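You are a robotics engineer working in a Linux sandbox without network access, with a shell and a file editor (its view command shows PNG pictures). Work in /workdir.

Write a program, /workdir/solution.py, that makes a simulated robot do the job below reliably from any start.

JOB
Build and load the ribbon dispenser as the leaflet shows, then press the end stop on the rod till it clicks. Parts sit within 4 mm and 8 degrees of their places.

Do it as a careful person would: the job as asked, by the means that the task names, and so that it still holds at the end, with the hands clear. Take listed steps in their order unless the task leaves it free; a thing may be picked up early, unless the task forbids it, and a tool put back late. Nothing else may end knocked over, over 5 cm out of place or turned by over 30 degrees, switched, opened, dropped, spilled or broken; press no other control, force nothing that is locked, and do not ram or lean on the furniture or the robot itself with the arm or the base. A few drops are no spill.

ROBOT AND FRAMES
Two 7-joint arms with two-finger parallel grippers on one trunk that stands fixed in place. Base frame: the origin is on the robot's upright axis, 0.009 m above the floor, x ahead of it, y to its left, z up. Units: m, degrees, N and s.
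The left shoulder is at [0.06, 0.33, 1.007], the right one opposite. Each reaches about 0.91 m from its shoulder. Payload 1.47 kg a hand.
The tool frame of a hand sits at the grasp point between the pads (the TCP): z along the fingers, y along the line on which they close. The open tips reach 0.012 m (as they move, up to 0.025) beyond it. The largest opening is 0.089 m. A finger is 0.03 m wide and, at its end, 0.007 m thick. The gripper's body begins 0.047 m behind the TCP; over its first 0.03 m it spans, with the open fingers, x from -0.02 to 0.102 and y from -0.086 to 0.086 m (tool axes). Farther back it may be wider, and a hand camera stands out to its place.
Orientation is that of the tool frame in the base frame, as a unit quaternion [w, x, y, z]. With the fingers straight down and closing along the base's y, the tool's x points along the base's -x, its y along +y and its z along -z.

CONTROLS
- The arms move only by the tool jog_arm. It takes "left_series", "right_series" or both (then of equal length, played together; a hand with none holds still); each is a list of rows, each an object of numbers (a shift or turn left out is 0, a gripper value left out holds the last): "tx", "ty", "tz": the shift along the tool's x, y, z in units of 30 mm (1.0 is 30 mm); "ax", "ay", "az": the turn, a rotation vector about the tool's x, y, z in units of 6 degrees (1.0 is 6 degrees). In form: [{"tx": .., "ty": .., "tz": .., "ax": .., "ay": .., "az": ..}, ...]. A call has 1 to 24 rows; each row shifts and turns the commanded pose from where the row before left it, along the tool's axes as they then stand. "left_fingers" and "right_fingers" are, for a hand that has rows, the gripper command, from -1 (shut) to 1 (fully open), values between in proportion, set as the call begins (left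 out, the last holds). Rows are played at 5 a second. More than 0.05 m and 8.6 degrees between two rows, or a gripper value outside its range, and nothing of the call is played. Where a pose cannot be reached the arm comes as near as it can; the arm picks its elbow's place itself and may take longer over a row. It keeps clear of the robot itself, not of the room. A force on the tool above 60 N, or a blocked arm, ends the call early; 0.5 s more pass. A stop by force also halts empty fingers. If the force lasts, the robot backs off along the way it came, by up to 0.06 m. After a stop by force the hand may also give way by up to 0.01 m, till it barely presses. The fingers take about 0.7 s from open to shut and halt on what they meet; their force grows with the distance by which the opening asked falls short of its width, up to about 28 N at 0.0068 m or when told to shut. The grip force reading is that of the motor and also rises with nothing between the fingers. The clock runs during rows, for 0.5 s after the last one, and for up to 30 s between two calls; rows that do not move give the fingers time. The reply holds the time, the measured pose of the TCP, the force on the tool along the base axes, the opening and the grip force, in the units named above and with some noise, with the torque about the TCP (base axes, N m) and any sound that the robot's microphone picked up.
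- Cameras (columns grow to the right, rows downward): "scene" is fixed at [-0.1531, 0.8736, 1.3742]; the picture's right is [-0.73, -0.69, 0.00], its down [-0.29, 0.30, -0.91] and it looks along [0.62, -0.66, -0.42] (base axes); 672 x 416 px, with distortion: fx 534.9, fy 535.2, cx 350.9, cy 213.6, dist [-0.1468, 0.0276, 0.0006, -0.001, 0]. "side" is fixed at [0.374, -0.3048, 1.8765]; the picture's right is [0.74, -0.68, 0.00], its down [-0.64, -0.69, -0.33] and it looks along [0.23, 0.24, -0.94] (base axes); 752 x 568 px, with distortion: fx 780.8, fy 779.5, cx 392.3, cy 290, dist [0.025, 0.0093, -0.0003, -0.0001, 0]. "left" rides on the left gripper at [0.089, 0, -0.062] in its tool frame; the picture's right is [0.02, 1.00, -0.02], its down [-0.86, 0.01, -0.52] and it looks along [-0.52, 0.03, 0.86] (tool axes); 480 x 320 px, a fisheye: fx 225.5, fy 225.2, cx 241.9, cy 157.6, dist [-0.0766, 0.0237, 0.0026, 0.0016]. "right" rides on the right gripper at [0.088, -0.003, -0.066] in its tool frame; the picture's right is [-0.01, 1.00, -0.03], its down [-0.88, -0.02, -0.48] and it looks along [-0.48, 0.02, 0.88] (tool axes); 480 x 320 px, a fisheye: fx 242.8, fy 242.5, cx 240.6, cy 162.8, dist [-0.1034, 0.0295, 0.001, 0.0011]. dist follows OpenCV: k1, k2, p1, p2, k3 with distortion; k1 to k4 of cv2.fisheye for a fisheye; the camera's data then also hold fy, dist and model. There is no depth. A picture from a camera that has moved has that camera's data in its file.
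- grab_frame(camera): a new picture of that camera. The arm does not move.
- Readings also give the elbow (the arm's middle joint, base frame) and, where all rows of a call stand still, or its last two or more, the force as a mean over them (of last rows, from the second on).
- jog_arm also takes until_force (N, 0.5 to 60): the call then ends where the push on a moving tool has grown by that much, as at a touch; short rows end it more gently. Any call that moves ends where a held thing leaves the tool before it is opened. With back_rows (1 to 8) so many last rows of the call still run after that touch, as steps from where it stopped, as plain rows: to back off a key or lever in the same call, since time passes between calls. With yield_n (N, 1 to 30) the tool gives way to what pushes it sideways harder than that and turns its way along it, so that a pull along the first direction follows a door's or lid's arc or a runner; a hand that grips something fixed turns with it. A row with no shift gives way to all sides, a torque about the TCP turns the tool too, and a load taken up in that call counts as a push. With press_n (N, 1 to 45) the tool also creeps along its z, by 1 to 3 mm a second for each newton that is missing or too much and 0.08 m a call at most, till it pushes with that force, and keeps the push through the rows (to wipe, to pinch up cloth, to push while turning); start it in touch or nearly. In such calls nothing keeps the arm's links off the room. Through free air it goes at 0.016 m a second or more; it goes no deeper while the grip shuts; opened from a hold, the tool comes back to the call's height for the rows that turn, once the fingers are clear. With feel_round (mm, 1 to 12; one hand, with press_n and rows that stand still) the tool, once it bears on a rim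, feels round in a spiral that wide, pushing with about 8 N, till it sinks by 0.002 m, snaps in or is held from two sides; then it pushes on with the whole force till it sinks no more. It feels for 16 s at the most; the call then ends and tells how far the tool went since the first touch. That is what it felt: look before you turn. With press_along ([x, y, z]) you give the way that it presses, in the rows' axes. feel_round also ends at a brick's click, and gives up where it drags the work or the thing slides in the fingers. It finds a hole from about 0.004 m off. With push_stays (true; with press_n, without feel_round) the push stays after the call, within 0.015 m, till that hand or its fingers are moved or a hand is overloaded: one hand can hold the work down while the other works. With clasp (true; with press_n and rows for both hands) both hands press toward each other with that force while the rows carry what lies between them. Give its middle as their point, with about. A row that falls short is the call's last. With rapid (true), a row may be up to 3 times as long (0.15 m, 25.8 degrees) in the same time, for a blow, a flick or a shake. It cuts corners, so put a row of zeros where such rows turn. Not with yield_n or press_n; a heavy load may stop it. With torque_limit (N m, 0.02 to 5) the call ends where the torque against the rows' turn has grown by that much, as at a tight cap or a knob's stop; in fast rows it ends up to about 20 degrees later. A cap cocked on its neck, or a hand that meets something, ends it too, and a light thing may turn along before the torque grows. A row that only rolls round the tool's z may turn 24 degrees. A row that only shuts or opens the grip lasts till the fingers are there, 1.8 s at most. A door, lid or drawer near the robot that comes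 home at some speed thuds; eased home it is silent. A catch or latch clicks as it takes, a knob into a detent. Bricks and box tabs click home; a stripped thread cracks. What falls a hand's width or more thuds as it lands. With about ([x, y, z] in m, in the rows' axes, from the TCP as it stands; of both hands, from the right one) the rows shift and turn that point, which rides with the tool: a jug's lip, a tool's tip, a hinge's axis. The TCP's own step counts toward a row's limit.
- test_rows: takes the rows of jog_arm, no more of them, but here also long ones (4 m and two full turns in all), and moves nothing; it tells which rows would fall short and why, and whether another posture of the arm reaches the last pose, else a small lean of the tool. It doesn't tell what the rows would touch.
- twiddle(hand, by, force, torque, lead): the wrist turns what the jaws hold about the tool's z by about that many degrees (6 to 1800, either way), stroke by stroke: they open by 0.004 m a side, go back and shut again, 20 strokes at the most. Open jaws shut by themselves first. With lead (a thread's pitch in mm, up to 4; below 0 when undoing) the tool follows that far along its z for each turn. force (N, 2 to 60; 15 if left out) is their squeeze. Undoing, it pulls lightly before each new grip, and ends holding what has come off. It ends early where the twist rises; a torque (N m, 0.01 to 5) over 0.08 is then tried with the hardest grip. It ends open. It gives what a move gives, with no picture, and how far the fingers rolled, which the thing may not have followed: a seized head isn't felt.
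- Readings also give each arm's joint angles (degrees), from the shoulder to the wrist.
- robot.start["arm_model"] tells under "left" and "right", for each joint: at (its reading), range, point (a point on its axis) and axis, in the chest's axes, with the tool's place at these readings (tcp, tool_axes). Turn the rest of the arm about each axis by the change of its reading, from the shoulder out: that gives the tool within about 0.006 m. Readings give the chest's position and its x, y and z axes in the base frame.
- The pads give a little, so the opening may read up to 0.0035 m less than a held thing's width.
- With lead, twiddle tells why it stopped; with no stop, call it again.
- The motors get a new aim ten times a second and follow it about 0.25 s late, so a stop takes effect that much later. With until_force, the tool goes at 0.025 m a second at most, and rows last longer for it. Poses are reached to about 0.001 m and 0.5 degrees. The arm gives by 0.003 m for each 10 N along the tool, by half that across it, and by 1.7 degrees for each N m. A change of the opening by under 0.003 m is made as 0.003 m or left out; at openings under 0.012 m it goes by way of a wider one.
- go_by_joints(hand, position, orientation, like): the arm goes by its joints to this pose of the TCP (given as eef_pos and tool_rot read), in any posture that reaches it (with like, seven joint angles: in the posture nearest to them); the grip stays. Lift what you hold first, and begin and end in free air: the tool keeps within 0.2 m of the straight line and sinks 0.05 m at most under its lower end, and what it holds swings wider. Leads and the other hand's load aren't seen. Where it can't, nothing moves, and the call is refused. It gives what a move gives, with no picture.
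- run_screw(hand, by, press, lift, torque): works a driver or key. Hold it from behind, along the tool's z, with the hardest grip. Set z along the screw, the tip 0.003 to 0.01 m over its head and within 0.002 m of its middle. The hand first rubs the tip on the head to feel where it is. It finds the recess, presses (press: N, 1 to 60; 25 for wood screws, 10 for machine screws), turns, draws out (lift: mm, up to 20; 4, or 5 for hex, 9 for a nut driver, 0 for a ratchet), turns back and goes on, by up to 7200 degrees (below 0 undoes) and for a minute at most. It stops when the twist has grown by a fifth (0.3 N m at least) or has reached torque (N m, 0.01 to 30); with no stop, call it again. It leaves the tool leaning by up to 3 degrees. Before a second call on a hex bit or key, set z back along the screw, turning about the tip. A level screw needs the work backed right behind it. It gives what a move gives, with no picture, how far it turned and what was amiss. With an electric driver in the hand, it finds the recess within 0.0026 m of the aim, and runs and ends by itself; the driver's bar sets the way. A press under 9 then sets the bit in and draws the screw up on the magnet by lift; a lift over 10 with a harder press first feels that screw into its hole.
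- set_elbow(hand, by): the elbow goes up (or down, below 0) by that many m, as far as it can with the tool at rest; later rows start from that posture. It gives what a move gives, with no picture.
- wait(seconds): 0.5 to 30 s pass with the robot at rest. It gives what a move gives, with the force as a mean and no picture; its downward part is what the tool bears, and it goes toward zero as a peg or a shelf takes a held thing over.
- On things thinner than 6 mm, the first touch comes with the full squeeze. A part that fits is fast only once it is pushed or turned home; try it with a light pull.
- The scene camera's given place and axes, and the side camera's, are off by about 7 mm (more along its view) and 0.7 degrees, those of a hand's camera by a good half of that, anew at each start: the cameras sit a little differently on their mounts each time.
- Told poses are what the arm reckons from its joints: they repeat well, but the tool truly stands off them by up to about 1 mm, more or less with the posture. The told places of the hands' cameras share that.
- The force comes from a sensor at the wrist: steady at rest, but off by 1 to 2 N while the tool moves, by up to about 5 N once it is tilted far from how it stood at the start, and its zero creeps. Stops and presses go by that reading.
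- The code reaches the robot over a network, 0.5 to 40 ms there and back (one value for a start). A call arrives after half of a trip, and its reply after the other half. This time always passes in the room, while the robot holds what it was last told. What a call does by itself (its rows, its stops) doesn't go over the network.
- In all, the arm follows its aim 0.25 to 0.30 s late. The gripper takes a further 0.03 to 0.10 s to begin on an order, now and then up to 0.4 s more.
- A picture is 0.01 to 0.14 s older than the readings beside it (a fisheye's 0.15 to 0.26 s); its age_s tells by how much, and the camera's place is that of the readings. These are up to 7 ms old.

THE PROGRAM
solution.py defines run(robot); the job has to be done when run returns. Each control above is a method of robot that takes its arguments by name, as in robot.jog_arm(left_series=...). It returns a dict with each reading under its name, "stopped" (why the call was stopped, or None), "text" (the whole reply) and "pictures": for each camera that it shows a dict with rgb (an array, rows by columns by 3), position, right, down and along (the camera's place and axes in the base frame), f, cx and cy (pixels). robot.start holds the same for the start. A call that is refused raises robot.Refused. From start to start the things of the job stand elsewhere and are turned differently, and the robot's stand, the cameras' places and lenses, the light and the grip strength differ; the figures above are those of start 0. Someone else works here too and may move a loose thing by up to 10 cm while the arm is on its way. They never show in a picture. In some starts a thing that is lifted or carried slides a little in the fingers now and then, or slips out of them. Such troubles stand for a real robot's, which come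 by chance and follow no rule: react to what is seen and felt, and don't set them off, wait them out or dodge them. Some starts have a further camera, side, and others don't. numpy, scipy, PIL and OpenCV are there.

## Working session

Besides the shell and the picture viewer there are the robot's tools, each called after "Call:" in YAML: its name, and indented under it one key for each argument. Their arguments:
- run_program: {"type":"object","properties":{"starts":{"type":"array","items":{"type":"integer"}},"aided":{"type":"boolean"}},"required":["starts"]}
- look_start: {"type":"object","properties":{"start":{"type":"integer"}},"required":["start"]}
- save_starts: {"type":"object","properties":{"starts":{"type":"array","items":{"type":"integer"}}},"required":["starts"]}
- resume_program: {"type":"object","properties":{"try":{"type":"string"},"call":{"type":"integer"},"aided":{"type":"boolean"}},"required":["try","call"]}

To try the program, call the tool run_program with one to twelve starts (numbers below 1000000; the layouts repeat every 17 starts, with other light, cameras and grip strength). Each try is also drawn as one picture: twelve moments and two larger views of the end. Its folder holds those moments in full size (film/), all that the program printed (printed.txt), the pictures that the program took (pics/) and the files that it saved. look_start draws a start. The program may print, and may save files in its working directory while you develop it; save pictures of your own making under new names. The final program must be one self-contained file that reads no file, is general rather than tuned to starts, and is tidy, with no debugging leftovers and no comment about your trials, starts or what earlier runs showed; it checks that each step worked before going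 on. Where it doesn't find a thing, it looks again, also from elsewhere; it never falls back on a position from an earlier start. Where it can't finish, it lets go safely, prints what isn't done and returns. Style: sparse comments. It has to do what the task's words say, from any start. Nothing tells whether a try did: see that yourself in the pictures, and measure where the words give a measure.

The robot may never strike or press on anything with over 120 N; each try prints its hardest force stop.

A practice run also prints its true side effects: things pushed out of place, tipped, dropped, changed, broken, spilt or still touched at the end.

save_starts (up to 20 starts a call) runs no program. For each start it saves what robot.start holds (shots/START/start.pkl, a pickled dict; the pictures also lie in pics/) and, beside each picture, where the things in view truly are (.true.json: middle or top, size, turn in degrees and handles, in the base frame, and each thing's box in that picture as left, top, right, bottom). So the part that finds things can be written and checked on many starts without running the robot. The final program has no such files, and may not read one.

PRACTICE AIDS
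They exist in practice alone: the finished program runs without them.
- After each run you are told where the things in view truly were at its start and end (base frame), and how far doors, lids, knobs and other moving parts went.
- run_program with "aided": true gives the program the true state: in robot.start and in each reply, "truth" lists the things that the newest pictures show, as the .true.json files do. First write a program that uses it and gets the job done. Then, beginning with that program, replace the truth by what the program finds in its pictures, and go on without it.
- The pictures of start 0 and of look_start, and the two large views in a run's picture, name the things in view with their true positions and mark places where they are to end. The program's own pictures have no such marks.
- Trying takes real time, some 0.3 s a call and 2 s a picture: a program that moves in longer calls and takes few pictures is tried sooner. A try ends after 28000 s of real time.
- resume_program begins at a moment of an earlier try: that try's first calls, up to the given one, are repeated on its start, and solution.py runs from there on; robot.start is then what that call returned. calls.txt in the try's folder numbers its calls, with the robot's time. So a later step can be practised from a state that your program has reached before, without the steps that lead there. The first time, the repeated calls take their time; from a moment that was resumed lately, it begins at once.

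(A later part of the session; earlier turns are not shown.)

```bash
cd /workdir && cat src/50_scene.py src/55_read.py src/60_arm.py
```

```text
# ---------------------------------------------------------------- the scene

SHAPES = {'base': BASE, 'divider': DIVIDER, 'rod': ROD, 'stop': STOP, **dict.fromkeys(HUES, REEL)}
STANDING = {BASE: ([0], 3), DIVIDER: ([31.7], 6), REEL: ([30], 12), ROD: ([18, 9, AXLE], 1.5), STOP: ([15, AXLE], 20)}
SPREAD = {BASE: (4, 4, 1, 0, 0, 2), DIVIDER: (2, 4, 5, 1, 2, 5), REEL: (4, 4, 5, 0, 4, 12),
          ROD: (6, 3, 7, 0, 4, 1.5), STOP: (4, 4, 6, 0, 5, 30)}
GOOD, SURE = 0.45, 0.58


class Scene:
    """Where the table, the leaflet and the things are."""

    def __init__(self, cloud, shots):
        x, y, z = cloud.T
        low = (abs(x - 630) < 190) & (abs(y) < 650) & (abs(z - 730) < 130)
        if low.sum() < 10:
            raise Trouble('the table was not found')
        self.table, self.parts = np.percentile(z[low], 25) - 3, []
        layers = Layers(shots)
        self.base = self.largest(layers, BASE, (4, 4, 6, 0, 0, 2, 3), (0.95, 1, 1.05))
        self.table, self.scale, self.base.name = self.base.centre[2], self.base.scale, 'base'
        self.trays = [self.largest(layers, shape, (4, 4, 1, 0, 0, 2, 1), [self.scale]) for shape in TRAYS]
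        self.leaflet = self.find_leaflet(cloud)
        self.front, self.room = self.find_room(Layers(shots, least=0.85))

    @property
    def bodies(self):
        return [self.base, *self.trays, *self.parts]

    @property
    def fitted(self):
        return [part for part in self.parts if (abs(apply(inv(self.seat(0)), part.centre)) < (126, 7, 7)).all()]

    def hiding(self, shape):
        """What may stand between a camera and a part of this shape."""
        return self.bodies + [Body(LOAD, self.base.pose, self.scale)] * (shape is ROD)

    def gaps(self, points, without=None):
        """The distances from the points to the table and to each thing near them."""
        near = [body for body in self.bodies if norm(points - body.centre, axis=1).min() < body.shape.reach + 40]
        return np.array([points[:, 2].min() - self.table]
                        + [body.distance(points).min() for body in near if body is not without])

    def clearance(self, points, without=None):
        return min(self.gaps(points, without)[1:], default=40.0)

    def seat(self, along, base_pose=None):
        """A pose on the rod's line."""
        return (self.base.pose if base_pose is None else base_pose) @ shift(along * self.scale, 0, AXLE * self.scale)

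    def named(self, name):
        return [part for part in self.parts if part.name == name]

    def largest(self, layers, shape, spread, scales):
        found = []
        for scale in scales:
            for guess in layers.candidates(Body(shape, shift(z=self.table), scale), range(0, 180, 3), 2):
                shots = best_views(guess.centre, layers.shots)
                found.append(best_of([fit(guess.at(guess.pose @ turn('z', flip)), spread, shots) for flip in (0, 180)]))
                found[-1].rating *= guess.rating
        return best_of(found)

    def find_leaflet(self, cloud):
        """The points of the plane that leans back behind the work."""
        points = cloud[(abs(cloud[:, 0] - 980) < 250) & (abs(cloud[:, 2] - self.table - 170) < 150)]
        points, best = points[abs(points[:, 1]) < 750], cloud[:0]
        for a, b, c in np.random.default_rng(0).choice(points, (400, 3)) if len(points) else ():
            normal = unit(np.cross(b - a, c - a))
            near = points[abs((points - a) @ normal) < 4]
            if abs(normal[0]) > 0.4 and len(near) > len(best):
                best = near
        return best

    def find_room(self, layers):
        """The table's front edge, and a lookup of how far a point is from it and from things not of the job."""
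        field = fft.ifft2(layers.spectrum('edges', round(self.table))).astype(np.complex64)
        corners = np.vstack([body.outer(body.shape.corners) for body in self.bodies])
        (_, right), (back, left) = corners[:, :2].min(0), corners[:, :2].max(0)
        y, lines = np.arange(right, left, 4), grid(np.arange(360, 700, 2), span(0.4, 0.005))
        lines = lines[(lines[:, :1] + lines[:, 1:] * corners[:, 1] < corners[:, 0] + 5).all(1)]
        spots = np.dstack(np.broadcast_arrays(lines[:, :1] + lines[:, 1:] * y, y))
        front, slope = lines[np.argmin(sample(field.real.copy(), layers.cells(spots)).mean(1))]
        x, y = np.indices(layers.size) * layers.CELL + layers.corner[:, None, None]
        free = (blur(abs(field), 2) < 0.22).astype(np.uint8)
        for body in self.bodies:
            outline = body.outer(body.shape.corners + 25 * np.sign(body.shape.corners))
            cv2.fillConvexPoly(free, cv2.convexHull(layers.cells(outline).astype(np.int32)), 1)
        free &= (x > front + slope * y + 10) & (x < back) & (y > right) & (y < left)
        room = cv2.distanceTransform(free, cv2.DIST_L2, 5) * layers.CELL
        self.dbg = room  #D
        return (slope, front), lambda points: sample(room, layers.cells(points)[None])[0]

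    def learn_colours(self, shots):
        """Take each camera's white from the leaflet's paper and its wood colour from the trays."""
        floor = np.vstack([tray.outer(grid(span(75, 15), span(90, 15), [6])) for tray in self.trays])
        for camera in {shot.camera for shot in shots}:
            own = [shot for shot in shots if shot.camera is camera]
            paper = np.vstack([sample(cv2.dilate(shot.image, np.ones((7, 7))), shot.project(self.leaflet[None]))[0]
                               [shot.sees(self.leaflet)] for shot in own])
            if len(paper):
                camera.white = np.median(paper / paper.mean(1, keepdims=True), 0)
            wood = np.hstack([shot.tones(shot.project(floor[None]))[1, 0, shot.sees(floor)] for shot in own])
            camera.wood = max(0.18, float(np.median(wood)))

    def search(self, name, layers, count=1, lost=()):
        """Matches for the named part that overlap no known thing, the best first."""
        shape, matches = SHAPES[name], []
        others = [body for body in self.hiding(shape) if body not in lost]
        heights, step = STANDING[shape]
        stances = [(shift(z=height * self.scale), np.arange(0, 360 if shape is ROD else 180, step), SPREAD[shape])
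                   for height in heights[:None if lost else 1]]
        tips_over = shape in (DIVIDER, REEL, STOP)
        if tips_over:
            stances += [(shift(z=height + shape.corners[:, 0].max()) @ turn('y', 90),
                         range(0, 360, 12) if shape is DIVIDER else [0], (6, 4, 4, 6, 12, 12))
                        for height in ((3, 20, 40, 60) if lost else [3])]
        for pose, yaws, spread in stances:
            guesses = layers.candidates(Body(shape, shift(z=self.table) @ pose, self.scale, name), yaws, count + 3)
            for guess in guesses:
                if guess.rating > 0.6 * guesses[count - 1].rating and guess.centre[0] > np.polyval(self.front, guess.centre[1]):
                    shots = best_views(guess.centre, layers.shots)
                    matches += [fit(guess.at(guess.pose @ turn('z', spin)), spread, shots, others)
                                for spin in ((0, 60, 120) if shape is STOP else [0])]
        solid = [body for body in others if body.shape is not LOAD and (shape is not ROD or body in self.trays)]
        kept = distinct(matches, solid)
        if tips_over and sum(match.rating > SURE for match in kept) < count:
            doubtful = [(match, best_views(match.centre, layers.shots, 3)) for match in kept if match.rating <= SURE]
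            doubtful.sort(key=lambda pair: -pair[0].rating - tint_of(*pair, []))
            kept = distinct(matches + [tumble(match, shots, others) for match, shots in doubtful[:3]], solid)
        return kept


def distinct(matches, others):
    kept = []
    for match in sorted(matches, key=lambda match: -match.rating):
        flesh = match.outer(match.shape.flesh)
        if all((other.distance(flesh) < -1).mean() < 0.2 for other in others + kept):
            kept.append(match)
    return kept


def leaflet_frame(points, table):
    """Origin on the lower edge, x to the reader's right, y up the page, z toward the reader."""
    middle = np.percentile(points, (2, 98), axis=0).mean(0)
    normal = np.linalg.svd(points - points.mean(0), full_matrices=False)[2][2]
    normal *= -np.sign(normal[0])
    right = unit(np.cross(UP, normal))
    up = np.cross(normal, right)
    middle -= normal * (normal @ (middle - points.mean(0)))
    return frame(middle + up * (table - middle[2]) / up[2], np.c_[right, up, normal])


def name_hues(hues):
    _, columns = linear_sum_assignment(wrap(np.subtract.outer(hues, list(HUES.values()))) ** 2)
    return [list(HUES)[column] for column in columns]


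def mean_hue(hues, weights):
    return np.angle((weights * np.exp(1j * np.radians(hues))).sum(-1), deg=True)


def read_order(page, shots):
    """The reels' colours from left to right, and whether the leaflet's drawings agree on them."""
    points = apply(page, grid(np.arange(0, 300, 1.5), span(330, 1.5), [0])[:, (1, 0, 2)])
    total, weights = 0.0, 1e-9
    for shot in best_views(apply(page, (100, 100, 0)), shots):
        way = points - shot.pose[:3, 3]
        weight = (shot.sees(points) * (way @ page[:3, 2] * 300 / (way ** 2).sum(1)) ** 6).reshape(200, -1, 1)
        picture = sample(shot.rgb, shot.project(points).reshape(200, -1, 2)) / shot.camera.white
        total, weights = total + picture * weight, weights + weight
    mosaic = cv2.GaussianBlur((total / weights).astype(np.float32), (0, 0), 0.8, sigmaY=2)
    hue, saturation, _ = cv2.split(cv2.cvtColor(mosaic, cv2.COLOR_RGB2HSV))

    # The reels in the view from above, in the finished view and in the two loading steps.
    slots = np.arange(6)
    drawings = np.array([np.c_[(slots - 2.5) * 11.1, 0 * slots], np.c_[slots * 11.3 - 131, 21 - slots * 1.7],
                         np.c_[slots % 3 * 15.8 + slots // 3 * 100 - 120, 143 - slots % 3 * 4.2]]) / 1.5
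    anchors = grid(np.arange(hue.shape[1]), np.arange(20, 80))
    spots = np.vstack([anchors[:, None] + drawings.reshape(-1, 2) * size for size in (0.94, 0.97, 1, 1.03, 1.06)])
    score = np.zeros(len(spots))
    for wanted in HUES.values():
        look = np.exp(-(wrap(hue - wanted) / (40 if 100 < wanted < 300 else 16)) ** 2) * np.minimum(saturation, 0.6)
        seen = np.vstack([sample(look, some) for some in np.split(spots, 5)])
        score += seen.reshape(-1, 3, 6).sum(1).max(1)
    hues, strengths = (sample(plane, spots[np.argmax(score)].reshape(3, 6, 2)) for plane in (hue, saturation))
    order = name_hues(mean_hue(hues.T, strengths.T))
    return order, sum(name_hues(row) == order for row in hues) >= 2


def contrast(body, shots, facing, dark, light, others):
    """By what share the points `dark` on a face are darker than `light`; None if it is not in view."""
    total = weights = 0.0
    points = body.outer(np.vstack([dark, light]))
    for shot in shots:
        way = body.inner(shot.pose[:3, 3]) - dark.mean(0)
        if unit(way) @ facing > 0.35 and norm(way) < 400 and shot.sees(points, others).mean() > 0.95:
            value = sample(shot.image, shot.project(points[None]))[0].mean(1)
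            weight = (way @ facing / (way @ way)) ** 4
            total += weight * (1 - value[:len(dark)].mean() / value[len(dark):].mean())
            weights += weight
    return total / weights if weights else None


def label_contrast(base, side, shots, others):
    heights = np.arange(17, 22)
    return contrast(base, shots, (0, side, 0), grid(span(22, 1), [side * 35.5], heights),
                    grid((-31, -29, 29, 31), [side * 35.5], heights), others)


def hole_contrast(stop, end, shots, others):
    dark, light = (np.c_[np.full(24, end * STOP_END), arc(radius)] for radius in (1.5, 7))
    return contrast(stop, shots, (end, 0, 0), dark, light, others)


# ---------------------------------------------------------------- arms

OPEN = 89.0
UPPER_ARM, FOREARM, WRIST = np.array([(53.0, 0, 293), (-78, 0, 342.5), (-76, 0, 247)])
LENS = shift(89, 0, -63) @ turn('y', -30) @ turn('z', 90)
HAND_BALLS = np.array([(0, 0, 0, 28), (0, 0, -45, 45), (85, 0, -78, 38), (10, 35, -95, 48), (10, -35, -95, 48),
                       (0, 0, -160, 55), (0, 0, -240, 62)], float)


def hand(yaw, tilt=0.0, roll=0.0):
    """Fingers down and the camera on the side of `yaw`, toward which the fingers tilt."""
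    return turn('z', yaw) @ turn('x', roll) @ turn('y', -tilt) @ turn('x', 180)


def turns(axis, angles):
    return Rotation.from_rotvec(np.outer(angles, np.eye(3)['xyz'.index(axis)])).as_matrix()


class Link:
    """The robot's controls and its latest readings."""

    def __init__(self, robot):
        self.robot, self.reply, self.sounds, self.page = robot, robot.start, [], None
        self.arms = self.left, self.right = Arm(self, 'left', 1), Arm(self, 'right', -1)
        self.left.other, self.right.other = self.right, self.left

    def call(self, control, **arguments):
        try:
            self.reply = getattr(self.robot, control)(**arguments)
        except self.robot.Refused as refusal:
            raise Trouble(f'{control} was refused: {refusal}') from refusal
        if self.reply.get('heard'):
            self.sounds.append(str(self.reply['heard']))
        return self.reply['stopped']

    def off_page(self, points):
        """How far points are from the leaflet."""
        if self.page is None:
            return np.full(len(points), np.inf)
        x, y, z = apply(inv(self.page), points).T
        return np.max([abs(x) - 270, y - 330, z], axis=0)

    def follow(self, paths, opening=None, **options):
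        """Lead hands along lists of poses; returns why they stopped early, if they did."""
        for start in range(0, len(next(iter(paths.values()))), 24):
            legs = {arm: [arm.aim, *path[start:start + 24]] for arm, path in paths.items()}
            for arm, leg in legs.items():
                rows = [six_of(inv(a) @ b) / (30, 30, 30, 6, 6, 6) for a, b in zip(leg, leg[1:])]
                options[arm.name + '_series'] = [dict(zip('tx ty tz ax ay az'.split(), row.tolist())) for row in rows]
                if opening is not None:
                    options[arm.name + '_fingers'] = float(np.clip(2 * opening / OPEN - 1, -1, 1))
            stopped = self.call('jog_arm', **options)
            for arm, leg in legs.items():
                arm.aim = arm.halted_at(leg[0], leg[-1]) if stopped else leg[-1]
            if stopped:
                return stopped
        return None


class Arm:
    def __init__(self, link, name, side):
        self.link, self.name, self.side = link, name, side
        self.shoulder = np.array([60.0, 330 * side, 1007])
        self.home = shift(500, 470 * side, 980) @ hand(0, 30)
        self.camera, self.aim = Camera(), self.pose
        self.other = self.held = self.hold = self.width = None

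    def read(self, key):
        return np.asarray(self.link.reply[f'{self.name}_{key}'], float)

    @property
    def pose(self):
        return frame(self.read('eef_pos') * 1000, Rotation.from_quat(np.roll(self.read('tool_rot'), -1)).as_matrix())

    @property
    def opening(self):
        return float(self.read('gripper_width')) * 1000

    def split(self, pose):
        """The hand's yaw, unwrapped about the way the arm points, and what remains of its turn."""
        axes = pose[:3, :3] * (1, -1, -1)
        ahead = heading(apply(pose, (0, 0, -150)) - self.shoulder)
        yaw = ahead + wrap(heading((axes[0, 0] + axes[1, 1], axes[1, 0] - axes[0, 1])) - ahead)
        return yaw, six_of(frame(axes=axes) @ turn('z', -yaw))

    def solve(self, pose):
        """Joint angles with the elbow up, their strain, and the places of wrist and elbow; or None."""
        q7 = np.radians(span(165, 3.0))
        palm = pose[:3, :3] @ turns('z', -q7 - np.pi)
        wrist = pose[:3, 3] - palm @ WRIST - self.shoulder
        upper, fore = norm(UPPER_ARM), norm(FOREARM)
        stretch = ((wrist ** 2).sum(1) - upper ** 2 - fore ** 2) / (2 * upper * fore)
        if stretch.min() > 0.97:
            return None
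        q4 = np.arccos(np.clip(stretch, -1, 1)) + np.arctan2(*UPPER_ARM[::2]) - np.arctan2(*FOREARM[::2])
        bent, seen = turns('y', -q4) @ UPPER_ARM + FOREARM, np.einsum('nji,nj->ni', palm, wrist)
        sine = -seen[:, 1] / bent[:, 0]
        q5 = np.arcsin(np.clip(sine, -1, 1))
        q6 = np.arctan2(np.cos(q5) * bent[:, 0], bent[:, 2]) - np.arctan2(seen[:, 0], seen[:, 2])
        top = palm @ turns('y', -q6) @ turns('z', -q5) @ turns('y', -q4)
        q1, q3 = np.arctan2(top[:, 1, 2], top[:, 0, 2]), np.arctan2(top[:, 2, 1], -top[:, 2, 0])
        joints = wrap(np.degrees(np.c_[q1, np.arccos(top[:, 2, 2].clip(-1, 1)), q3, q4, q5, q6, q7]))
        joints[:, ::2] *= -self.side
        flipped = abs(joints[:, 2]) > 100
        joints[flipped, :3] = wrap(joints[flipped, :3] * (1, -1, 1) + (180, 0, 180))
        strain = (top[:, 2, 1] ** 2 + 0.3 * q5 ** 2 + 5 * np.maximum(stretch - 0.6, 0) ** 2
                  + 3 * np.maximum(abs(q7) - 2.3, 0) ** 2)
        strain[(stretch > 0.97) | (abs(sine) > 0.97) | (joints[:, 5] < -85) | (abs(joints[:, 1]) > 90)] = np.inf
        k = np.argmin(strain)
        if np.isinf(strain[k]):
            return None
        return joints[k], strain[k], self.shoulder + wrist[k], self.shoulder + top[k] @ UPPER_ARM

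    def strain(self, *poses):
        total = 0.0
        for pose in poses:
            solution = self.solve(pose)
            if solution is None or (self.link.off_page(apply(pose, HAND_BALLS[:, :3])) < HAND_BALLS[:, 3]).any():
                return np.inf
            total += solution[1]
        return total

    def balls(self, pose):
        balls = np.c_[apply(pose, HAND_BALLS[:, :3]), HAND_BALLS[:, 3]]
        solution = self.solve(pose)
        return balls if solution is None else np.r_[balls, np.c_[np.linspace(*solution[2:], 5), np.full(5, 70)]]

    def gap(self, pose, other_pose):
        mine, theirs = self.balls(pose)[:, None], self.other.balls(other_pose)
        return (norm(mine[..., :3] - theirs[:, :3], axis=2) - mine[..., 3] - theirs[:, 3]).min()

    def path(self, start, goal, step=40.0, pivot=(0, 0, 0)):
        """Poses that take the hand's point `pivot` straight to its goal."""
        (yaw0, lean0), (yaw1, lean1) = self.split(start), self.split(goal)
        a, b = apply(start, pivot), apply(goal, pivot)
        angle = abs(yaw1 - yaw0) + norm(lean1 - lean0)
        count = 1 + int(max((norm(b - a) + np.radians(angle) * norm(pivot)) / step, angle / 8))
        return [frame(a + (b - a) * t) @ motion(lean0 + (lean1 - lean0) * t) @ turn('z', yaw0 + (yaw1 - yaw0) * t)
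                @ turn('x', 180) @ frame(np.negative(pivot)) for t in np.arange(1, count + 1) / count]

    def halted_at(self, start, goal):
        way = unit(goal[:3, 3] - start[:3, 3])
        on_line = frame(start[:3, 3] + way * (way @ (self.pose - start)[:3, 3]), goal)
        return on_line if self.is_at(on_line) else self.pose

    def is_at(self, pose, within=3.0):
        error = six_of(inv(pose) @ self.pose)
        return norm(error[:3]) < within and norm(error[3:]) < within / 2

    def move(self, goal, step=40.0, pivot=(0, 0, 0), rest=0, **options):
        return self.link.follow({self: self.path(self.aim, goal, step, pivot) + [goal] * rest}, **options)

    def settle(self, goal):
        """Move through free air and take out what the joints' friction leaves over."""
        self.move(goal, 20, rest=1)
        for _ in range(2):
            if norm((self.pose - goal)[:3, 3]) > 0.5 and self.is_at(goal):
                self.move(frame(0.8 * (goal - self.pose)[:3, 3]) @ self.aim, rest=1)

    def swing(self, goal):
        """Go by the joints into an easy posture, or in a straight line where that is refused."""
        solution, quaternion = self.solve(goal), np.roll(Rotation.from_matrix(goal[:3, :3]).as_quat(), 1)
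        posture = {'like': solution[0].tolist()} if solution else {}
        try:
            self.link.call('go_by_joints', hand=self.name, position=(goal[:3, 3] / 1000).tolist(),
                           orientation=quaternion.tolist(), **posture)
        except Trouble:
            log('swing refused', self.name, goal[:3, 3])  #D
            self.move(goal)
        self.aim = goal if self.is_at(goal) else self.pose

    def raised(self, pose, height):
        """The pose at that height or above, drawn in toward the shoulder as far as the reach demands."""
        pose = shift(z=max(0.0, height - pose[2, 3])) @ pose
        inward = unit((self.shoulder - pose[:3, 3]) * (1, 1, 0))
        return next((frame(inward * k) @ pose for k in range(0, 100, 15) if self.solve(frame(inward * k) @ pose)), pose)

    def fingers(self, opening, rest=3):
        self.link.follow({self: [self.aim] * rest}, opening)
        return self.opening

    def snap(self):
        self.link.call('wait', seconds=0.6)
        picture = self.link.robot.grab_frame(camera=self.name)['pictures'][self.name]
        return Shot(picture, self.camera, [Body(gripper_shape(round(arm.opening)), arm.pose) for arm in self.link.arms])

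    def viewpoint(self, target, bearing, slant, distance, floor, other_poses=()):
        """A pose from which the camera looks toward `bearing`, `slant` off the vertical, at the target."""
        choices = []
        for swerve, lean, back in itertools.product(span(60, 15), span(30, 10), (0, 30, 60, 100)):
            way = hand(bearing + swerve, slant + lean)[:3, 2]
            right, down, along = (way @ STANCES[:, :3, :3] @ LENS[:3, :3]).T
            origins = target - way * (distance + back) - STANCES[:, :3, :3] @ LENS[:3, 3]
            cost = ((swerve / 30) ** 2 + (lean / 14) ** 2 + back / 40 + (right / 0.5) ** 2 + ((down + 0.1) / 0.25) ** 2
                    + (wrap(STANCE_ANGLES[:, 0] - heading(target - self.shoulder)) / 110) ** 2
                    + (STANCE_ANGLES[:, 2] / 45) ** 2)
            fit = np.flatnonzero((along > 0.8) & (abs(down + 0.12) < 0.3) & (origins[:, 2] > floor))
            choices += [(cost[k], origins[k], k) for k in fit[np.argsort(cost[fit])[:40]]]
        best, least = None, np.inf
        for cost, origin, k in sorted(choices, key=lambda choice: choice[0]):
            if cost + 0.2 > least:
                break
            pose = frame(origin, STANCES[k])
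            cost += self.strain(pose)
            if cost < least and all(self.gap(pose, other) > 25 for other in other_poses):
                best, least = pose, cost
        return best


STANCE_ANGLES = grid(span(135, 15), np.arange(0, 81, 10), span(30, 15))
STANCES = np.array([hand(*angles) for angles in STANCE_ANGLES])
```

```bash
cd /workdir && cat src/70_plan.py src/80_hands.py
```

```text
# ---------------------------------------------------------------- choosing grips and places

Grip = collections.namedtuple('Grip', 'cost pose width opening')
Plan = collections.namedtuple('Plan', 'cost arm grip pick goal')
NO_PLAN = Plan(np.inf, None, None, None, None)
LIFT = 70.0
SPINS = [turn('x', angle) for angle in range(0, 360, 10)]
HOUSING = grid(np.arange(62, 103, 10), span(24, 12), (-48, -65))


def grip_at(cost, tip, attitude, width, margin):
    """A grip in the part's axes, given by the place of the fingers' ends."""
    return Grip(cost, frame(tip, attitude) @ shift(z=-tip_reach(width)), width, min(width + margin, OPEN))


def fitting_grips(part):
    """Grips with which a part can be brought to its place."""
    size, grips = part.scale, []
    for way, tilt in itertools.product((1, -1), range(0, 51, 10)):
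        lean = np.radians(tilt)
        if part.shape is BASE:
            grips += [grip_at((x / 35) ** 2 + (tilt / 50) ** 2, (x, 0, 10 + tilt / 8), hand(90 - 90 * way, tilt), 71 * size, 30)
                      for x in span(40, 20) if tilt < 50]
        elif part.shape is DIVIDER:
            grips.append(grip_at((tilt / 50 - 0.5) ** 2, (0, way * tilt / 8, -3), hand(90 * way, tilt), 5.8, 7))
        elif part.shape is REEL:
            corner = tilt / 3 - 15, REEL_RADIUS * size - 15 - tilt / 20
            tip = 0, way * (corner[0] + 15 * np.cos(lean)), corner[1] + 15 * np.sin(lean)
            grips.append(grip_at((tilt / 60) ** 2, tip, hand(90 * way, tilt), 17.5 * size, 13))
        elif tilt < (40 if (way < 0) == (part.shape is ROD) else 10):
            along = KNOB_START * size + 16.5 if part.shape is ROD else -6
            grips.append(grip_at((tilt / 40) ** 2, (along, 0, -6 if part.shape is ROD else -4),
                                 hand(90 - 90 * way, tilt), 21 * size, 12))
    return grips


def spots(x, y, z):
    return grid(*(np.linspace(*ends, 9) if isinstance(ends, tuple) else [ends] for ends in (x, y, z)))


# Ways to pinch a part: the hand's axes, the width, where the pads can bear and how much of that they need.
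PINCHES = {
    DIVIDER: [(hand(90), 5.8, spots(0, (-26, 26), (-25, 12)), 0.16), (hand(0), 58.6, spots((-3, 3), 0, (-26, 4)), 0.3),
              (hand(0, 0, 90), 41.5, spots((-3, 3), (-18, 18), -6.4), 0.3)],
    REEL: [(hand(90), 17.5, spots(0, (-15, 15), (11, 24)), 0.8), (hand(0), 51.6, spots((-8, 8), 0, (-6, 6)), 0.7)],
    STOP: [(hand(90), 22, spots(0, (-6, 6), (-5, 5)), 0.9), (hand(0), 21, spots((-9, 9), 0, (-4, 4)), 0.7)],
    ROD: [(hand(0), 21, spots((97, 115), 0, (-4, 4)), 0.7), (hand(0), 7.2, spots((10, 35), 0, (-2, 2)), 1.2)]}


def moving_grips(part):
    """Grips with which a part can be put down somewhere else."""
    grips = []
    for (axes, width, bearing, need), angle, flip in itertools.product(PINCHES[part.shape], range(0, 360, 10), (0, 180)):
        attitude = axes @ turn('y', angle) @ turn('z', flip)
        if part.shape is not DIVIDER and attitude[2, 2] > (0.4 if abs(axes[0, 0]) > 0.5 else -0.8):
            continue
        x, y, z = apply(inv(attitude), bearing * part.scale).T
        for aside, depth in grid(span(10, 10), z.min() + np.arange(3, 19, 1.5)):
            share = ((abs(x - x.mean() - aside) < 15) & (z < depth)).mean()
            if share > need / 2:
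                tip = apply(attitude, (x.mean() + aside, y[0], depth))
                grips.append(grip_at((need / share) ** 2 / 2, tip, attitude, width * part.scale, 8 + width / 10))
    return grips


def is_handy(pose, roll):
    return pose[2, 2] < -0.25 and pose[2, 0] > -0.45 and abs(pose[2, 1]) < np.sin(np.radians(roll))


def way_out(pose):
    """The steepest way up that runs along the pads."""
    return unit(UP - pose[:3, 1] * pose[2, 1])


def cheapest(options, price, limit):
    """The least of cost + price(item) below the limit over (cost, item) pairs, pricing as few as possible."""
    best = None
    for cost, item in sorted(options, key=lambda option: option[0]):
        if cost >= limit:
            break
        cost += price(item)
        if cost < limit:
            limit, best = cost, item
    return limit, best


class Planner:
    def __init__(self, link, scene):
        self.link, self.scene, self.misses = link, scene, []

    def price(self, arm, pose, part, *openings):
        """How strained the arm and how cramped the hand is at a pose."""
        points = apply(pose, np.vstack([HOUSING, *(gripper_shape(round(opening)).edges[:, :3] for opening in openings)]))
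        points = points[points[:, 2] < points[:, 2].min() + 70]
        gaps = self.scene.gaps(np.vstack([points + way_out(pose) * rise for rise in (0, 12, 28)]), part)
        return (np.maximum(3 - gaps, 0) ** 2).sum() / 8 + arm.strain(pose, shift(z=LIFT) @ pose) / 2

    def best_pick(self, arm, part, grip, limit):
        """The jaws straighten a part that they meet a little askew, which can gain reach or room."""
        options = []
        askew = grid(span(8, 8), span(12, 4)) if grip.width < 19 and grip.cost < 0.7 and part.shape is not ROD else [(0, 0)]
        for spin in SPINS if part.shape in (REEL, ROD, STOP) else SPINS[:1]:
            pose = part.pose @ spin @ grip.pose
            if is_handy(pose, 50):
                tip = apply(pose, (0, 0, 18))
                missed = sum(2 * np.exp(-(norm(six_of(inv(miss) @ pose)) / 20) ** 2) for miss in self.misses)
                options += [((yaw / 8) ** 2 + (roll / 7) ** 2 + 4 * pose[2, 1] ** 2 + 1 + pose[2, 2] + missed,
                             frame(tip, turn('z', yaw) @ pose @ turn('x', roll)) @ shift(z=-18)) for yaw, roll in askew]
        return cheapest(options, lambda pose: self.price(arm, pose, part, grip.opening, grip.width), limit)

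    def best_goal(self, arm, part, grip, pick, goals, limit):
        def price(goal):
            pose = goal @ grip.pose
            haul = ((arm.split(pose)[0] - arm.split(pick)[0]) / 300) ** 2 + norm(pick[:3, 3] - arm.home[:3, 3]) / 1000
            if abs(goal[2, 3] - self.scene.seat(0)[2, 3]) > 0.01:
                return haul + self.price(arm, pose, part, grip.opening, grip.width)
            return haul + arm.strain(pose, shift(z=LIFT) @ goal @ shift(230 * (part.shape is ROD)) @ grip.pose) / 2

        options = [(cost + 4 * pose[2, 1] ** 2, goal) for cost, goal in goals if is_handy(pose := goal @ grip.pose, 25)]
        return cheapest(options, price, limit)

    def plan(self, part, goals, grips, arms=None, limit=20.0):
        best, least = NO_PLAN, min((cost for cost, _ in goals), default=np.inf)
        for grip, arm in itertools.product(sorted(grips, key=lambda grip: grip.cost), arms or self.link.arms):
            budget = min(limit, best.cost) - grip.cost
            if budget < least + 0.2:
                break
            cost, pick = self.best_pick(arm, part, grip, budget - least)
            if pick is not None:
                more, goal = self.best_goal(arm, part, grip, pick, goals, budget - cost)
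                if goal is not None:
                    best = Plan(grip.cost + cost + more, arm, grip, pick, goal)
        return best

    def fitting(self, part, seat, arms):
        """A plan that takes the part straight to its seat."""
        likenesses = [turn('x', spin) for spin in span(20, 10)] if part.shape in (ROD, STOP) else [np.eye(4), turn('z', 180)]
        return self.plan(part, [(0, seat @ likeness) for likeness in likenesses], fitting_grips(part), arms)

    def work_strain(self, base_pose):
        """How awkward the assembly is with the base at this pose."""
        (left, right), seat = self.link.arms, functools.partial(self.scene.seat, base_pose=base_pose)
        tasks = [(arm, seat(along), [hand(90, tilt) for tilt in (15, 40)])
                 for arm, along in ((right, -62), (left, 78), (right, 140), (left, -140))]
        tasks += [(arm, seat(-arm.side * 120), [turn('x', -20) @ hand(90 - 90 * arm.side, tilt) for tilt in (0, 30)])
                  for arm in (left, right)]
        return sum(min(arm.strain(shift(z=60) @ place @ attitude) for attitude in attitudes)
                   for arm, place, attitudes in tasks)

    def base_places(self):
        """Free places for the base, label to the front, that both arms work at with ease."""
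        scene, places = self.scene, []
        rim = grid(span(100, 20), (-36, 0, 36), [3]) * scene.scale
        for x, y, yaw in grid(np.arange(480, 740, 20), scene.base.centre[1] + span(200, 20), span(45, 15)):
            pose = shift(x, y, scene.table) @ turn('z', yaw - 90)
            points = apply(pose, rim)
            room = scene.room(points).min()
            if room > 15 and (gap := scene.clearance(points, scene.base)) > 8:
                cost = 20 / room + 8 / min(gap, 40) + norm((pose - scene.base.pose)[:3, 3]) / 500 + (yaw / 90) ** 2
                places.append((cost + self.work_strain(pose), pose))
        return sorted((place for place in places if np.isfinite(place[0])), key=lambda place: place[0])

    def free_spots(self, part):
        """Spots on the table that suit both arms and lie off the rod's line, the best first."""
        scene = self.scene
        points = grid(np.arange(450, 760, 10), span(450, 10), [scene.table + 3])
        gap = np.min([body.distance(points) for body in scene.bodies if body is not part], 0)
        off_line = abs(scene.base.inner(points)[:, 1])
        room = np.min([scene.room(points), gap, scene.base.distance(points) - 20, off_line + 10], 0)
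        reach = np.max([norm((points - arm.shoulder)[:, :2], axis=1) for arm in self.link.arms], 0)
        return points[np.argsort(np.maximum(reach, 650) + np.maximum(55 - room, 0) ** 2 / 6 - room / 10)] - UP * 3

    def stages(self, part, onward=lambda pose: 0.0):
        """Poses in which the part rests on the bare table, each with the cost of going on from there."""
        scene, stages = self.scene, []
        attitudes = [(None, np.eye(4))]
        if part.shape is DIVIDER:
            attitudes += [(2.5, turn(axis, angle)) for axis in 'xy' for angle in (-90, 90)] + [(5, turn('x', 180))]
        elif part.has_fallen:
            attitudes.append((2.5, turn('y', -90 * np.sign(part.axis[2]))))
        for spot in self.free_spots(part)[:400:8]:
            for (cost, attitude), yaw in itertools.product(attitudes, range(0, 360, 30)):
                pose = frame(spot - UP * apply(attitude, part.shape.corners * part.scale)[:, 2].min(), turn('z', yaw) @ attitude)
                skin = part.at(pose).outer(part.shape.skin)
                if min(scene.clearance(skin, part), scene.room(skin).min()) > 8:
                    stages.append((cost or onward(pose), pose))
            if stages:
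                break
        return stages

    def next_move(self, part, seat, arms):
        """The plan to the seat or, where that is much easier, one to the table from where the part is taken anew."""
        def onward(pose):
            before, part.pose = part.pose, pose
            cost, part.pose = self.fitting(part, seat, arms).cost, before
            return cost

        direct = self.fitting(part, seat, arms)
        if direct.cost < 4:
            return direct
        relay = self.plan(part, self.stages(part, onward), moving_grips(part), limit=min(20, direct.cost - 1.5))
        return direct if relay is NO_PLAN else relay


# ---------------------------------------------------------------- looking and handling

TRACK = {BASE: (5, 5, 0.5, 0, 0, 3), DIVIDER: (2, 2, 0.5, 0.5, 0.5, 3), REEL: (3, 3, 0.7, 0, 1, 6),
         ROD: (4, 2, 0.7, 0, 0.3, 1), STOP: (4, 6, 0.7, 0, 1, 10)}
SLIP = {DIVIDER: (0.3, 5, 5, 10, 0.3, 0.3), REEL: (0.5, 5, 5, 0, 1, 1), ROD: (3, 2, 5, 0, 3, 1), STOP: (4, 1, 3, 0, 5, 2)}


class Hands:
    """Moves the arms about the scene, keeps the scene up to date, and takes and sets down parts."""

    def __init__(self, link):
        self.link, self.scene, self.planner = link, None, None

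    def travel(self, arm, goal, opening=OPEN):
        """Take an empty hand to a pose, over the top of everything."""
        table = self.scene.table
        near = norm((goal - arm.aim)[:3, 3]) < 130 and norm(six_of(inv(goal) @ arm.aim)[3:]) < 20
        start, end = (arm.raised(pose, table + (100 if near else 160)) for pose in (arm.aim, goal))
        self.make_room(arm, [*arm.path(start, end, 100), goal])
        if start[2, 3] > arm.aim[2, 3]:
            arm.move(shift(z=min(LIFT, (start - arm.aim)[2, 3])) @ arm.aim)
        if near:
            arm.move(end, opening=opening)
        else:
            if not arm.is_at(start):
                arm.move(start)
            arm.swing(end)
        arm.move(goal, opening=opening)
        self.confirm(arm, goal)

    def confirm(self, arm, goal):
        for _ in range(2):
            if not arm.is_at(goal):
                log('  off goal', arm.name, six_of(inv(goal) @ arm.pose), self.link.reply['stopped'])  #D
                arm.aim = arm.pose
                arm.move(goal, 25)
        if not arm.is_at(goal):
            arm.aim = arm.pose
            raise Trouble(f'the {arm.name} hand did not get to its pose')

    def go_home(self, arm):
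        if not arm.is_at(arm.home):
            if self.scene:
                arm.move(arm.raised(arm.aim, self.scene.table + 160))
            arm.swing(arm.home)

    def make_room(self, arm, poses):
        if arm.other.held is None and min(arm.gap(pose, arm.other.aim) for pose in poses) < 15:
            self.go_home(arm.other)

    def look(self, arm, target, bearing, slant, distance, later=()):
        """A list with a picture of the target, empty if no such view can be had."""
        pose = arm.viewpoint(target, bearing, slant, distance, self.scene.table + 100,
                             [arm.other.aim, *later] if arm.other.held else later)
        if pose is None:
            log('  no view', arm.name, target)  #D
            return []
        if not arm.is_at(pose):
            with contextlib.suppress(Trouble):
                self.travel(arm, pose)
        return [arm.snap()]

    def nearest_arm(self, point):
        return min((arm for arm in self.link.arms if arm.held is None), key=lambda arm: norm(point - arm.shoulder))

    def look_round(self, point, distance, arm=None):
        arm = arm or self.nearest_arm(point)
        ahead = heading(point - arm.shoulder)
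        views = (-65, 28), (0, 15), (65, 28)
        return sum((self.look(arm, point, ahead + bearing, slant, distance) for bearing, slant in views), [])

    def look_over(self):
        """Pictures of the whole table, taken from high above it."""
        shots, arms = [], [arm for arm in self.link.arms if arm.held is None]
        for arm in sorted(arms, key=lambda arm: -arm.side * arm.aim[1, 3]):
            self.go_home(arm)
        for arm in arms:
            for x, y, bearing, slant, distance in ((680, 0, -50, 25, 370), (660, 150, 40, 15, 350), (730, 230, 0, 40, 430),
                                                   (660, 330, -60, 15, 350), (660, 480, 40, 15, 350)):
                target = np.array([x, y * arm.side, 720])
                pose = arm.viewpoint(target, bearing * arm.side, slant, distance, 930, [arm.other.aim])
                if pose is not None:
                    arm.swing(pose)
                    shots.append(arm.snap())
            self.go_home(arm)
        return shots

    def track(self, body, shots, enough=GOOD):
        """Update a body that is about where it was; False if it is not there."""
        others = self.scene.hiding(body.shape)
        match = fit(body, (1, 2, 2, 3, 1, 1) if body.has_fallen else TRACK[body.shape], shots, others)
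        if body.shape is BASE and match.rating < SURE:
            others = [other for other in others if other is not body]
            match = best_of([match] + [fit(body.at(body.pose @ shift(x, y) @ turn('z', yaw)), TRACK[BASE], shots, others)
                                       for x, y, yaw in grid(span(9, 9), span(9, 9), span(5, 5))])
        log('  track', body.name, round(match.rating, 2), match.centre - body.centre, 'true err', true_err(match))  #D
        if match.rating > enough:
            self.update(body, match.pose)
        return match.rating > enough

    def update(self, body, pose):
        if body is self.scene.base:
            for part in self.scene.fitted:
                part.pose = pose @ inv(body.pose) @ part.pose
        body.pose = pose

    def find_again(self, body):
        """Look for a thing around its last place, then all over the table."""
        scene = self.scene
        around = last = np.r_[body.centre[:2], scene.table + 20]
        places = [last, None, last]
        for _ in range(6):
            if not places:
                break
            around = places.pop(0)
            shots = self.look_over() if around is None else self.look_round(around, 250 if places else 210)
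            match = self.review(body, shots, around)
            close = match and around is not None and norm((match.centre - around)[:2]) < 70
            if close and match.rating > (SURE if places else GOOD):
                self.update(body, match.pose @ turn('z', 180 * (body is scene.base and match.axis @ body.axis < 0)))
                body.way_known = False
                log('  found', round(match.rating, 2), body.centre, body.axis, true_err(body))  #D
                return
            if match and match.rating > 0.8 * GOOD:
                spot = np.r_[match.centre[:2], last[2]]
                places = places[:-1] + [spot] if close else [spot, *places]
        raise Trouble(f'the {body.name} was not found')

    def review(self, body, shots, around):
        """The best match for a lost thing; its neighbours are brought up to date on the way."""
        scene, layers = self.scene, Layers(shots, around)
        lost = [body, *scene.fitted] if body is scene.base else [body]
        near = [other for other in (scene.base, *scene.parts) if around is not None and norm(other.centre - around) < 120
                and other not in (*lost, *scene.fitted, *(arm.held for arm in self.link.arms))]
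        shifted = [other for other in near if not self.track(other, shots) and other is not scene.base]
        alike = [other for other in shifted if other.name == body.name]
        matches = scene.search(body.name, layers, 1 + len(alike), lost + shifted)
        log('  review', body.name, [p.name for p in shifted], [(round(m.rating, 2), m.centre, m.axis[2].round(1)) for m in matches[:3]])  #D
        for other in shifted:
            found = matches[1 + alike.index(other):] if other in alike else scene.search(other.name, layers, 1, lost + shifted)
            if found and found[0].rating > SURE:
                other.pose, other.way_known = found[0].pose, False
        return matches[0] if matches else None

    def take(self, part, make_plan):
        """Look at the part from just above, grip it and lift it; returns the plan followed."""
        for _ in range(4):
            plan, planned = make_plan(), part.pose
            if plan is NO_PLAN:
                self.find_again(part)
                raise Trouble(f'no way was found to take the {part.name}')
            arm, grip = plan.arm, plan.grip
            log(' take', part.name, arm.name, round(plan.cost, 2), 'w', round(grip.width), 'yaw', round(arm.split(plan.pick)[0]), round(arm.split(plan.goal @ grip.pose)[0]), 'tilt roll', np.degrees(np.arcsin(plan.pick[2, :2])), plan.goal[:3, 3])  #D
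            self.travel(arm, arm.raised(plan.pick, part.centre[2] + (140 if part.shape in (BASE, ROD) else 90)))
            if not self.track(part, [arm.snap()]):
                self.find_again(part)
            if norm((part.pose - planned)[:3, 3]) < 4 and part.axis @ planned[:3, 0] > 0.98:
                break
        else:
            raise Trouble(f'the {part.name} was not seen clearly')
        pick = self.follow_part(part, planned) @ plan.pick
        up, top = way_out(pick), part.outer(part.shape.corners)[:, 2].max()
        rise = min(LIFT, top + 12 - apply(pick, [(-15, 0, 25), (15, 0, 25)])[:, 2].min())
        arm.move(shift(z=LIFT - rise) @ frame(up * rise) @ pick, opening=grip.opening, rest=3)
        arm.settle(frame(up * rise) @ pick)
        arm.move(frame(-up * rise) @ arm.aim, 5, until_force=4)
        log('  down', six_of(inv(pick) @ arm.pose), bool(self.link.reply['stopped']))  #D
        self.planner.misses.append(pick)
        if not arm.is_at(pick, 5):
            arm.move(frame(up * rise) @ pick, 10)
            self.find_again(part)
            raise Trouble(f'the fingers met something beside the {part.name}')
        arm.fingers(0, rest=4)
        hold, found = inv(grip.pose), inv(arm.pose) @ part.pose
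        hold[(0, 2), 3] = found[(0, 2), 3]
        arm.held, arm.hold, arm.width = part, hold, grip.width
        log('  gripped', round(arm.opening, 1), round(grip.width, 1))  #D
        self.check_grip(arm)
        self.planner.misses.pop()
        self.check_grip(arm, arm.move(frame(up * 25) @ arm.aim, 8))
        return plan

    @staticmethod
    def follow_part(part, planned):
        """The motion from where a part was thought to be to where it is, leaving out a round part's spin."""
        if part.shape in (BASE, DIVIDER):
            return part.pose @ inv(planned)
        return motion(np.r_[part.centre, np.degrees(np.cross(planned[:3, 0], part.axis))]) @ frame(-planned[:3, 3])

    def check_grip(self, arm, stopped=None):
        arm.held.pose = arm.pose @ arm.hold
        if abs(arm.opening - arm.width) > 3:
            log('  LOST', arm.held.name, arm.opening, arm.held.centre, self.link.sounds)  #D
            raise Trouble(f'the {arm.held.name} is not in the fingers')
        if stopped:
            raise Trouble(f'the hand was stopped: {stopped}')

    def carry(self, arm, goal, above):
        """Bring the held part over its goal, no higher than what lies on the way demands."""
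        part, scene, pivot = arm.held, self.scene, arm.hold[:3, 3]
        end, skin = goal @ inv(arm.hold), apply(arm.hold, part.shape.skin * part.scale)
        outline = np.vstack([skin, HOUSING, gripper_shape(round(arm.width)).skin])
        routes = []
        for height, first in itertools.product((30, 45, 68, 80, 100), (0, 0.5, 1)):
            a, b = (shift(z=max(least, scene.table + height - apply(pose, skin)[:, 2].min())) @ pose
                    for pose, least in ((arm.aim, 0), (end, above)))
            across = apply(b, pivot) - apply(a, pivot)
            stations = a, frame(across * first) @ a, frame(across * (first - 1)) @ b, b
            way = [pose for leg in zip(stations, stations[1:]) for pose in arm.path(*leg, 22, pivot)]
            points = np.vstack([apply(pose, outline) for pose in way])
            gap = min(scene.clearance(points, part), self.link.off_page(points).min() - 3)
            routes.append((max(9 - gap, 0) + 10 * sum(arm.solve(pose) is None for pose in way[::2]), a, b, way))
            if routes[-1][0] == 0:
                break
        fault, a, b, way = min(routes, key=lambda route: route[0])
        if fault: log('  route', fault)  #D
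        self.make_room(arm, [*way[::2], end])
        self.check_grip(arm, self.link.follow({arm: arm.path(arm.aim, a, 20) + way}))
        self.confirm(arm, b)
        self.check_grip(arm)

    def guide(self, arm, pose, step=10.0, **options):
        """Move the held part to a pose; True if a force stopped it."""
        stopped = arm.move(pose @ inv(arm.hold), step, arm.hold[:3, 3], **options)
        self.check_grip(arm)
        return bool(stopped)

    def release(self, arm, margin=8.0):
        if arm.held:
            arm.held.pose, arm.held = arm.pose @ arm.hold, None
        arm.fingers(arm.opening + margin)
        arm.move(frame(way_out(arm.aim) * 45) @ arm.aim, 12)

    def set_down(self, arm, goal):
        part = arm.held
        self.carry(arm, goal, 20)
        self.guide(arm, shift(z=20) @ goal)
        self.guide(arm, shift(z=-4) @ goal, 2, until_force=3)
        log('  set down', part.centre - goal[:3, 3])  #D
        self.release(arm, 12)
        part.pose = goal
        self.check(arm, part)

    def check(self, arm, part):
        """Look at a part that was just let go."""
        base = self.scene.base
        self.travel(arm, arm.raised(arm.aim, self.scene.table + 140))
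        shots = [arm.snap()]
        for body in (base, part) if part in self.scene.fitted else [part]:
            if not self.track(body, shots):
                self.find_again(body)

    def watch(self, arm, target, views, later=()):
        """Measure the base, and the part in the fingers, with both cameras; returns the pictures."""
        scene, part, base = self.scene, arm.held, self.scene.base
        shots = []
        for bearing, slant, distance in views:
            shots += self.look(arm.other, target, heading(base.axis) + 90 - bearing * arm.other.side, slant, distance,
                               [pose @ inv(arm.hold) for pose in later])
        shots.append(arm.snap())
        self.check_grip(arm)
        if not self.track(base, shots):
            self.find_again(base)
            return []
        match = fit(part, SLIP[part.shape], shots, scene.bodies)
        if match.rating < SURE:
            turned = [arm.pose @ shift(x, 0, 18 + z) @ turn('y', angle) @ shift(z=-18) @ arm.hold
                      for x, z, angle in grid(span(7, 7), (0, 7), span(30, 15 if part.shape is not ROD else 5))]
            others = [body for body in scene.bodies if body is not part]
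            slipped = best_of([fit(part.at(pose), SLIP[part.shape], shots, others) for pose in turned])
            match = slipped if slipped.rating > match.rating + 0.06 else match
        before, expected, part.pose = base.pose, part.pose, match.pose
        play = {shot.play: np.repeat((0.5, 0.05) if shot.camera is arm.camera else (1.2, 0.15), 3) for shot in shots}
        adjust({base: TRACK[BASE], part: SLIP[part.shape], **play}, shots, scene.bodies)
        after, base.pose = base.pose, before
        self.update(base, after)
        part.pose = self.follow_part(part, expected) @ expected
        log('  watch', round(match.rating, 2), 'in hand', six_of(inv(expected) @ part.pose), 'base', true_err(base), 'part', true_err(part))  #D
        arm.hold = inv(arm.pose) @ part.pose
        return shots

    def let_go(self):
        """Put down what the hands hold, raise them, and find what has left them."""
        strays = []
        for arm in self.link.arms:
            part, arm.aim = arm.held, arm.aim if arm.is_at(arm.aim) else arm.pose
            if part and arm.opening > 3:
                arm.width = arm.opening
                grip = Grip(0, inv(arm.hold), arm.width, min(arm.width + 12, OPEN))
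                _, goal = self.planner.best_goal(arm, part, grip, arm.aim, self.planner.stages(part), 20)
                if goal is not None and self.scene.gaps(part.outer(part.shape.skin), part).min() > 4:
                    with contextlib.suppress(Trouble):
                        self.set_down(arm, goal)
                if arm.held:
                    arm.move(shift(z=-120) @ arm.aim, 5, until_force=3)
            strays += [arm.held] if arm.held else []
            if arm.held or self.scene and arm.aim[2, 3] < self.scene.table + 90:
                self.release(arm)
        for part in strays:
            self.find_again(part)
```

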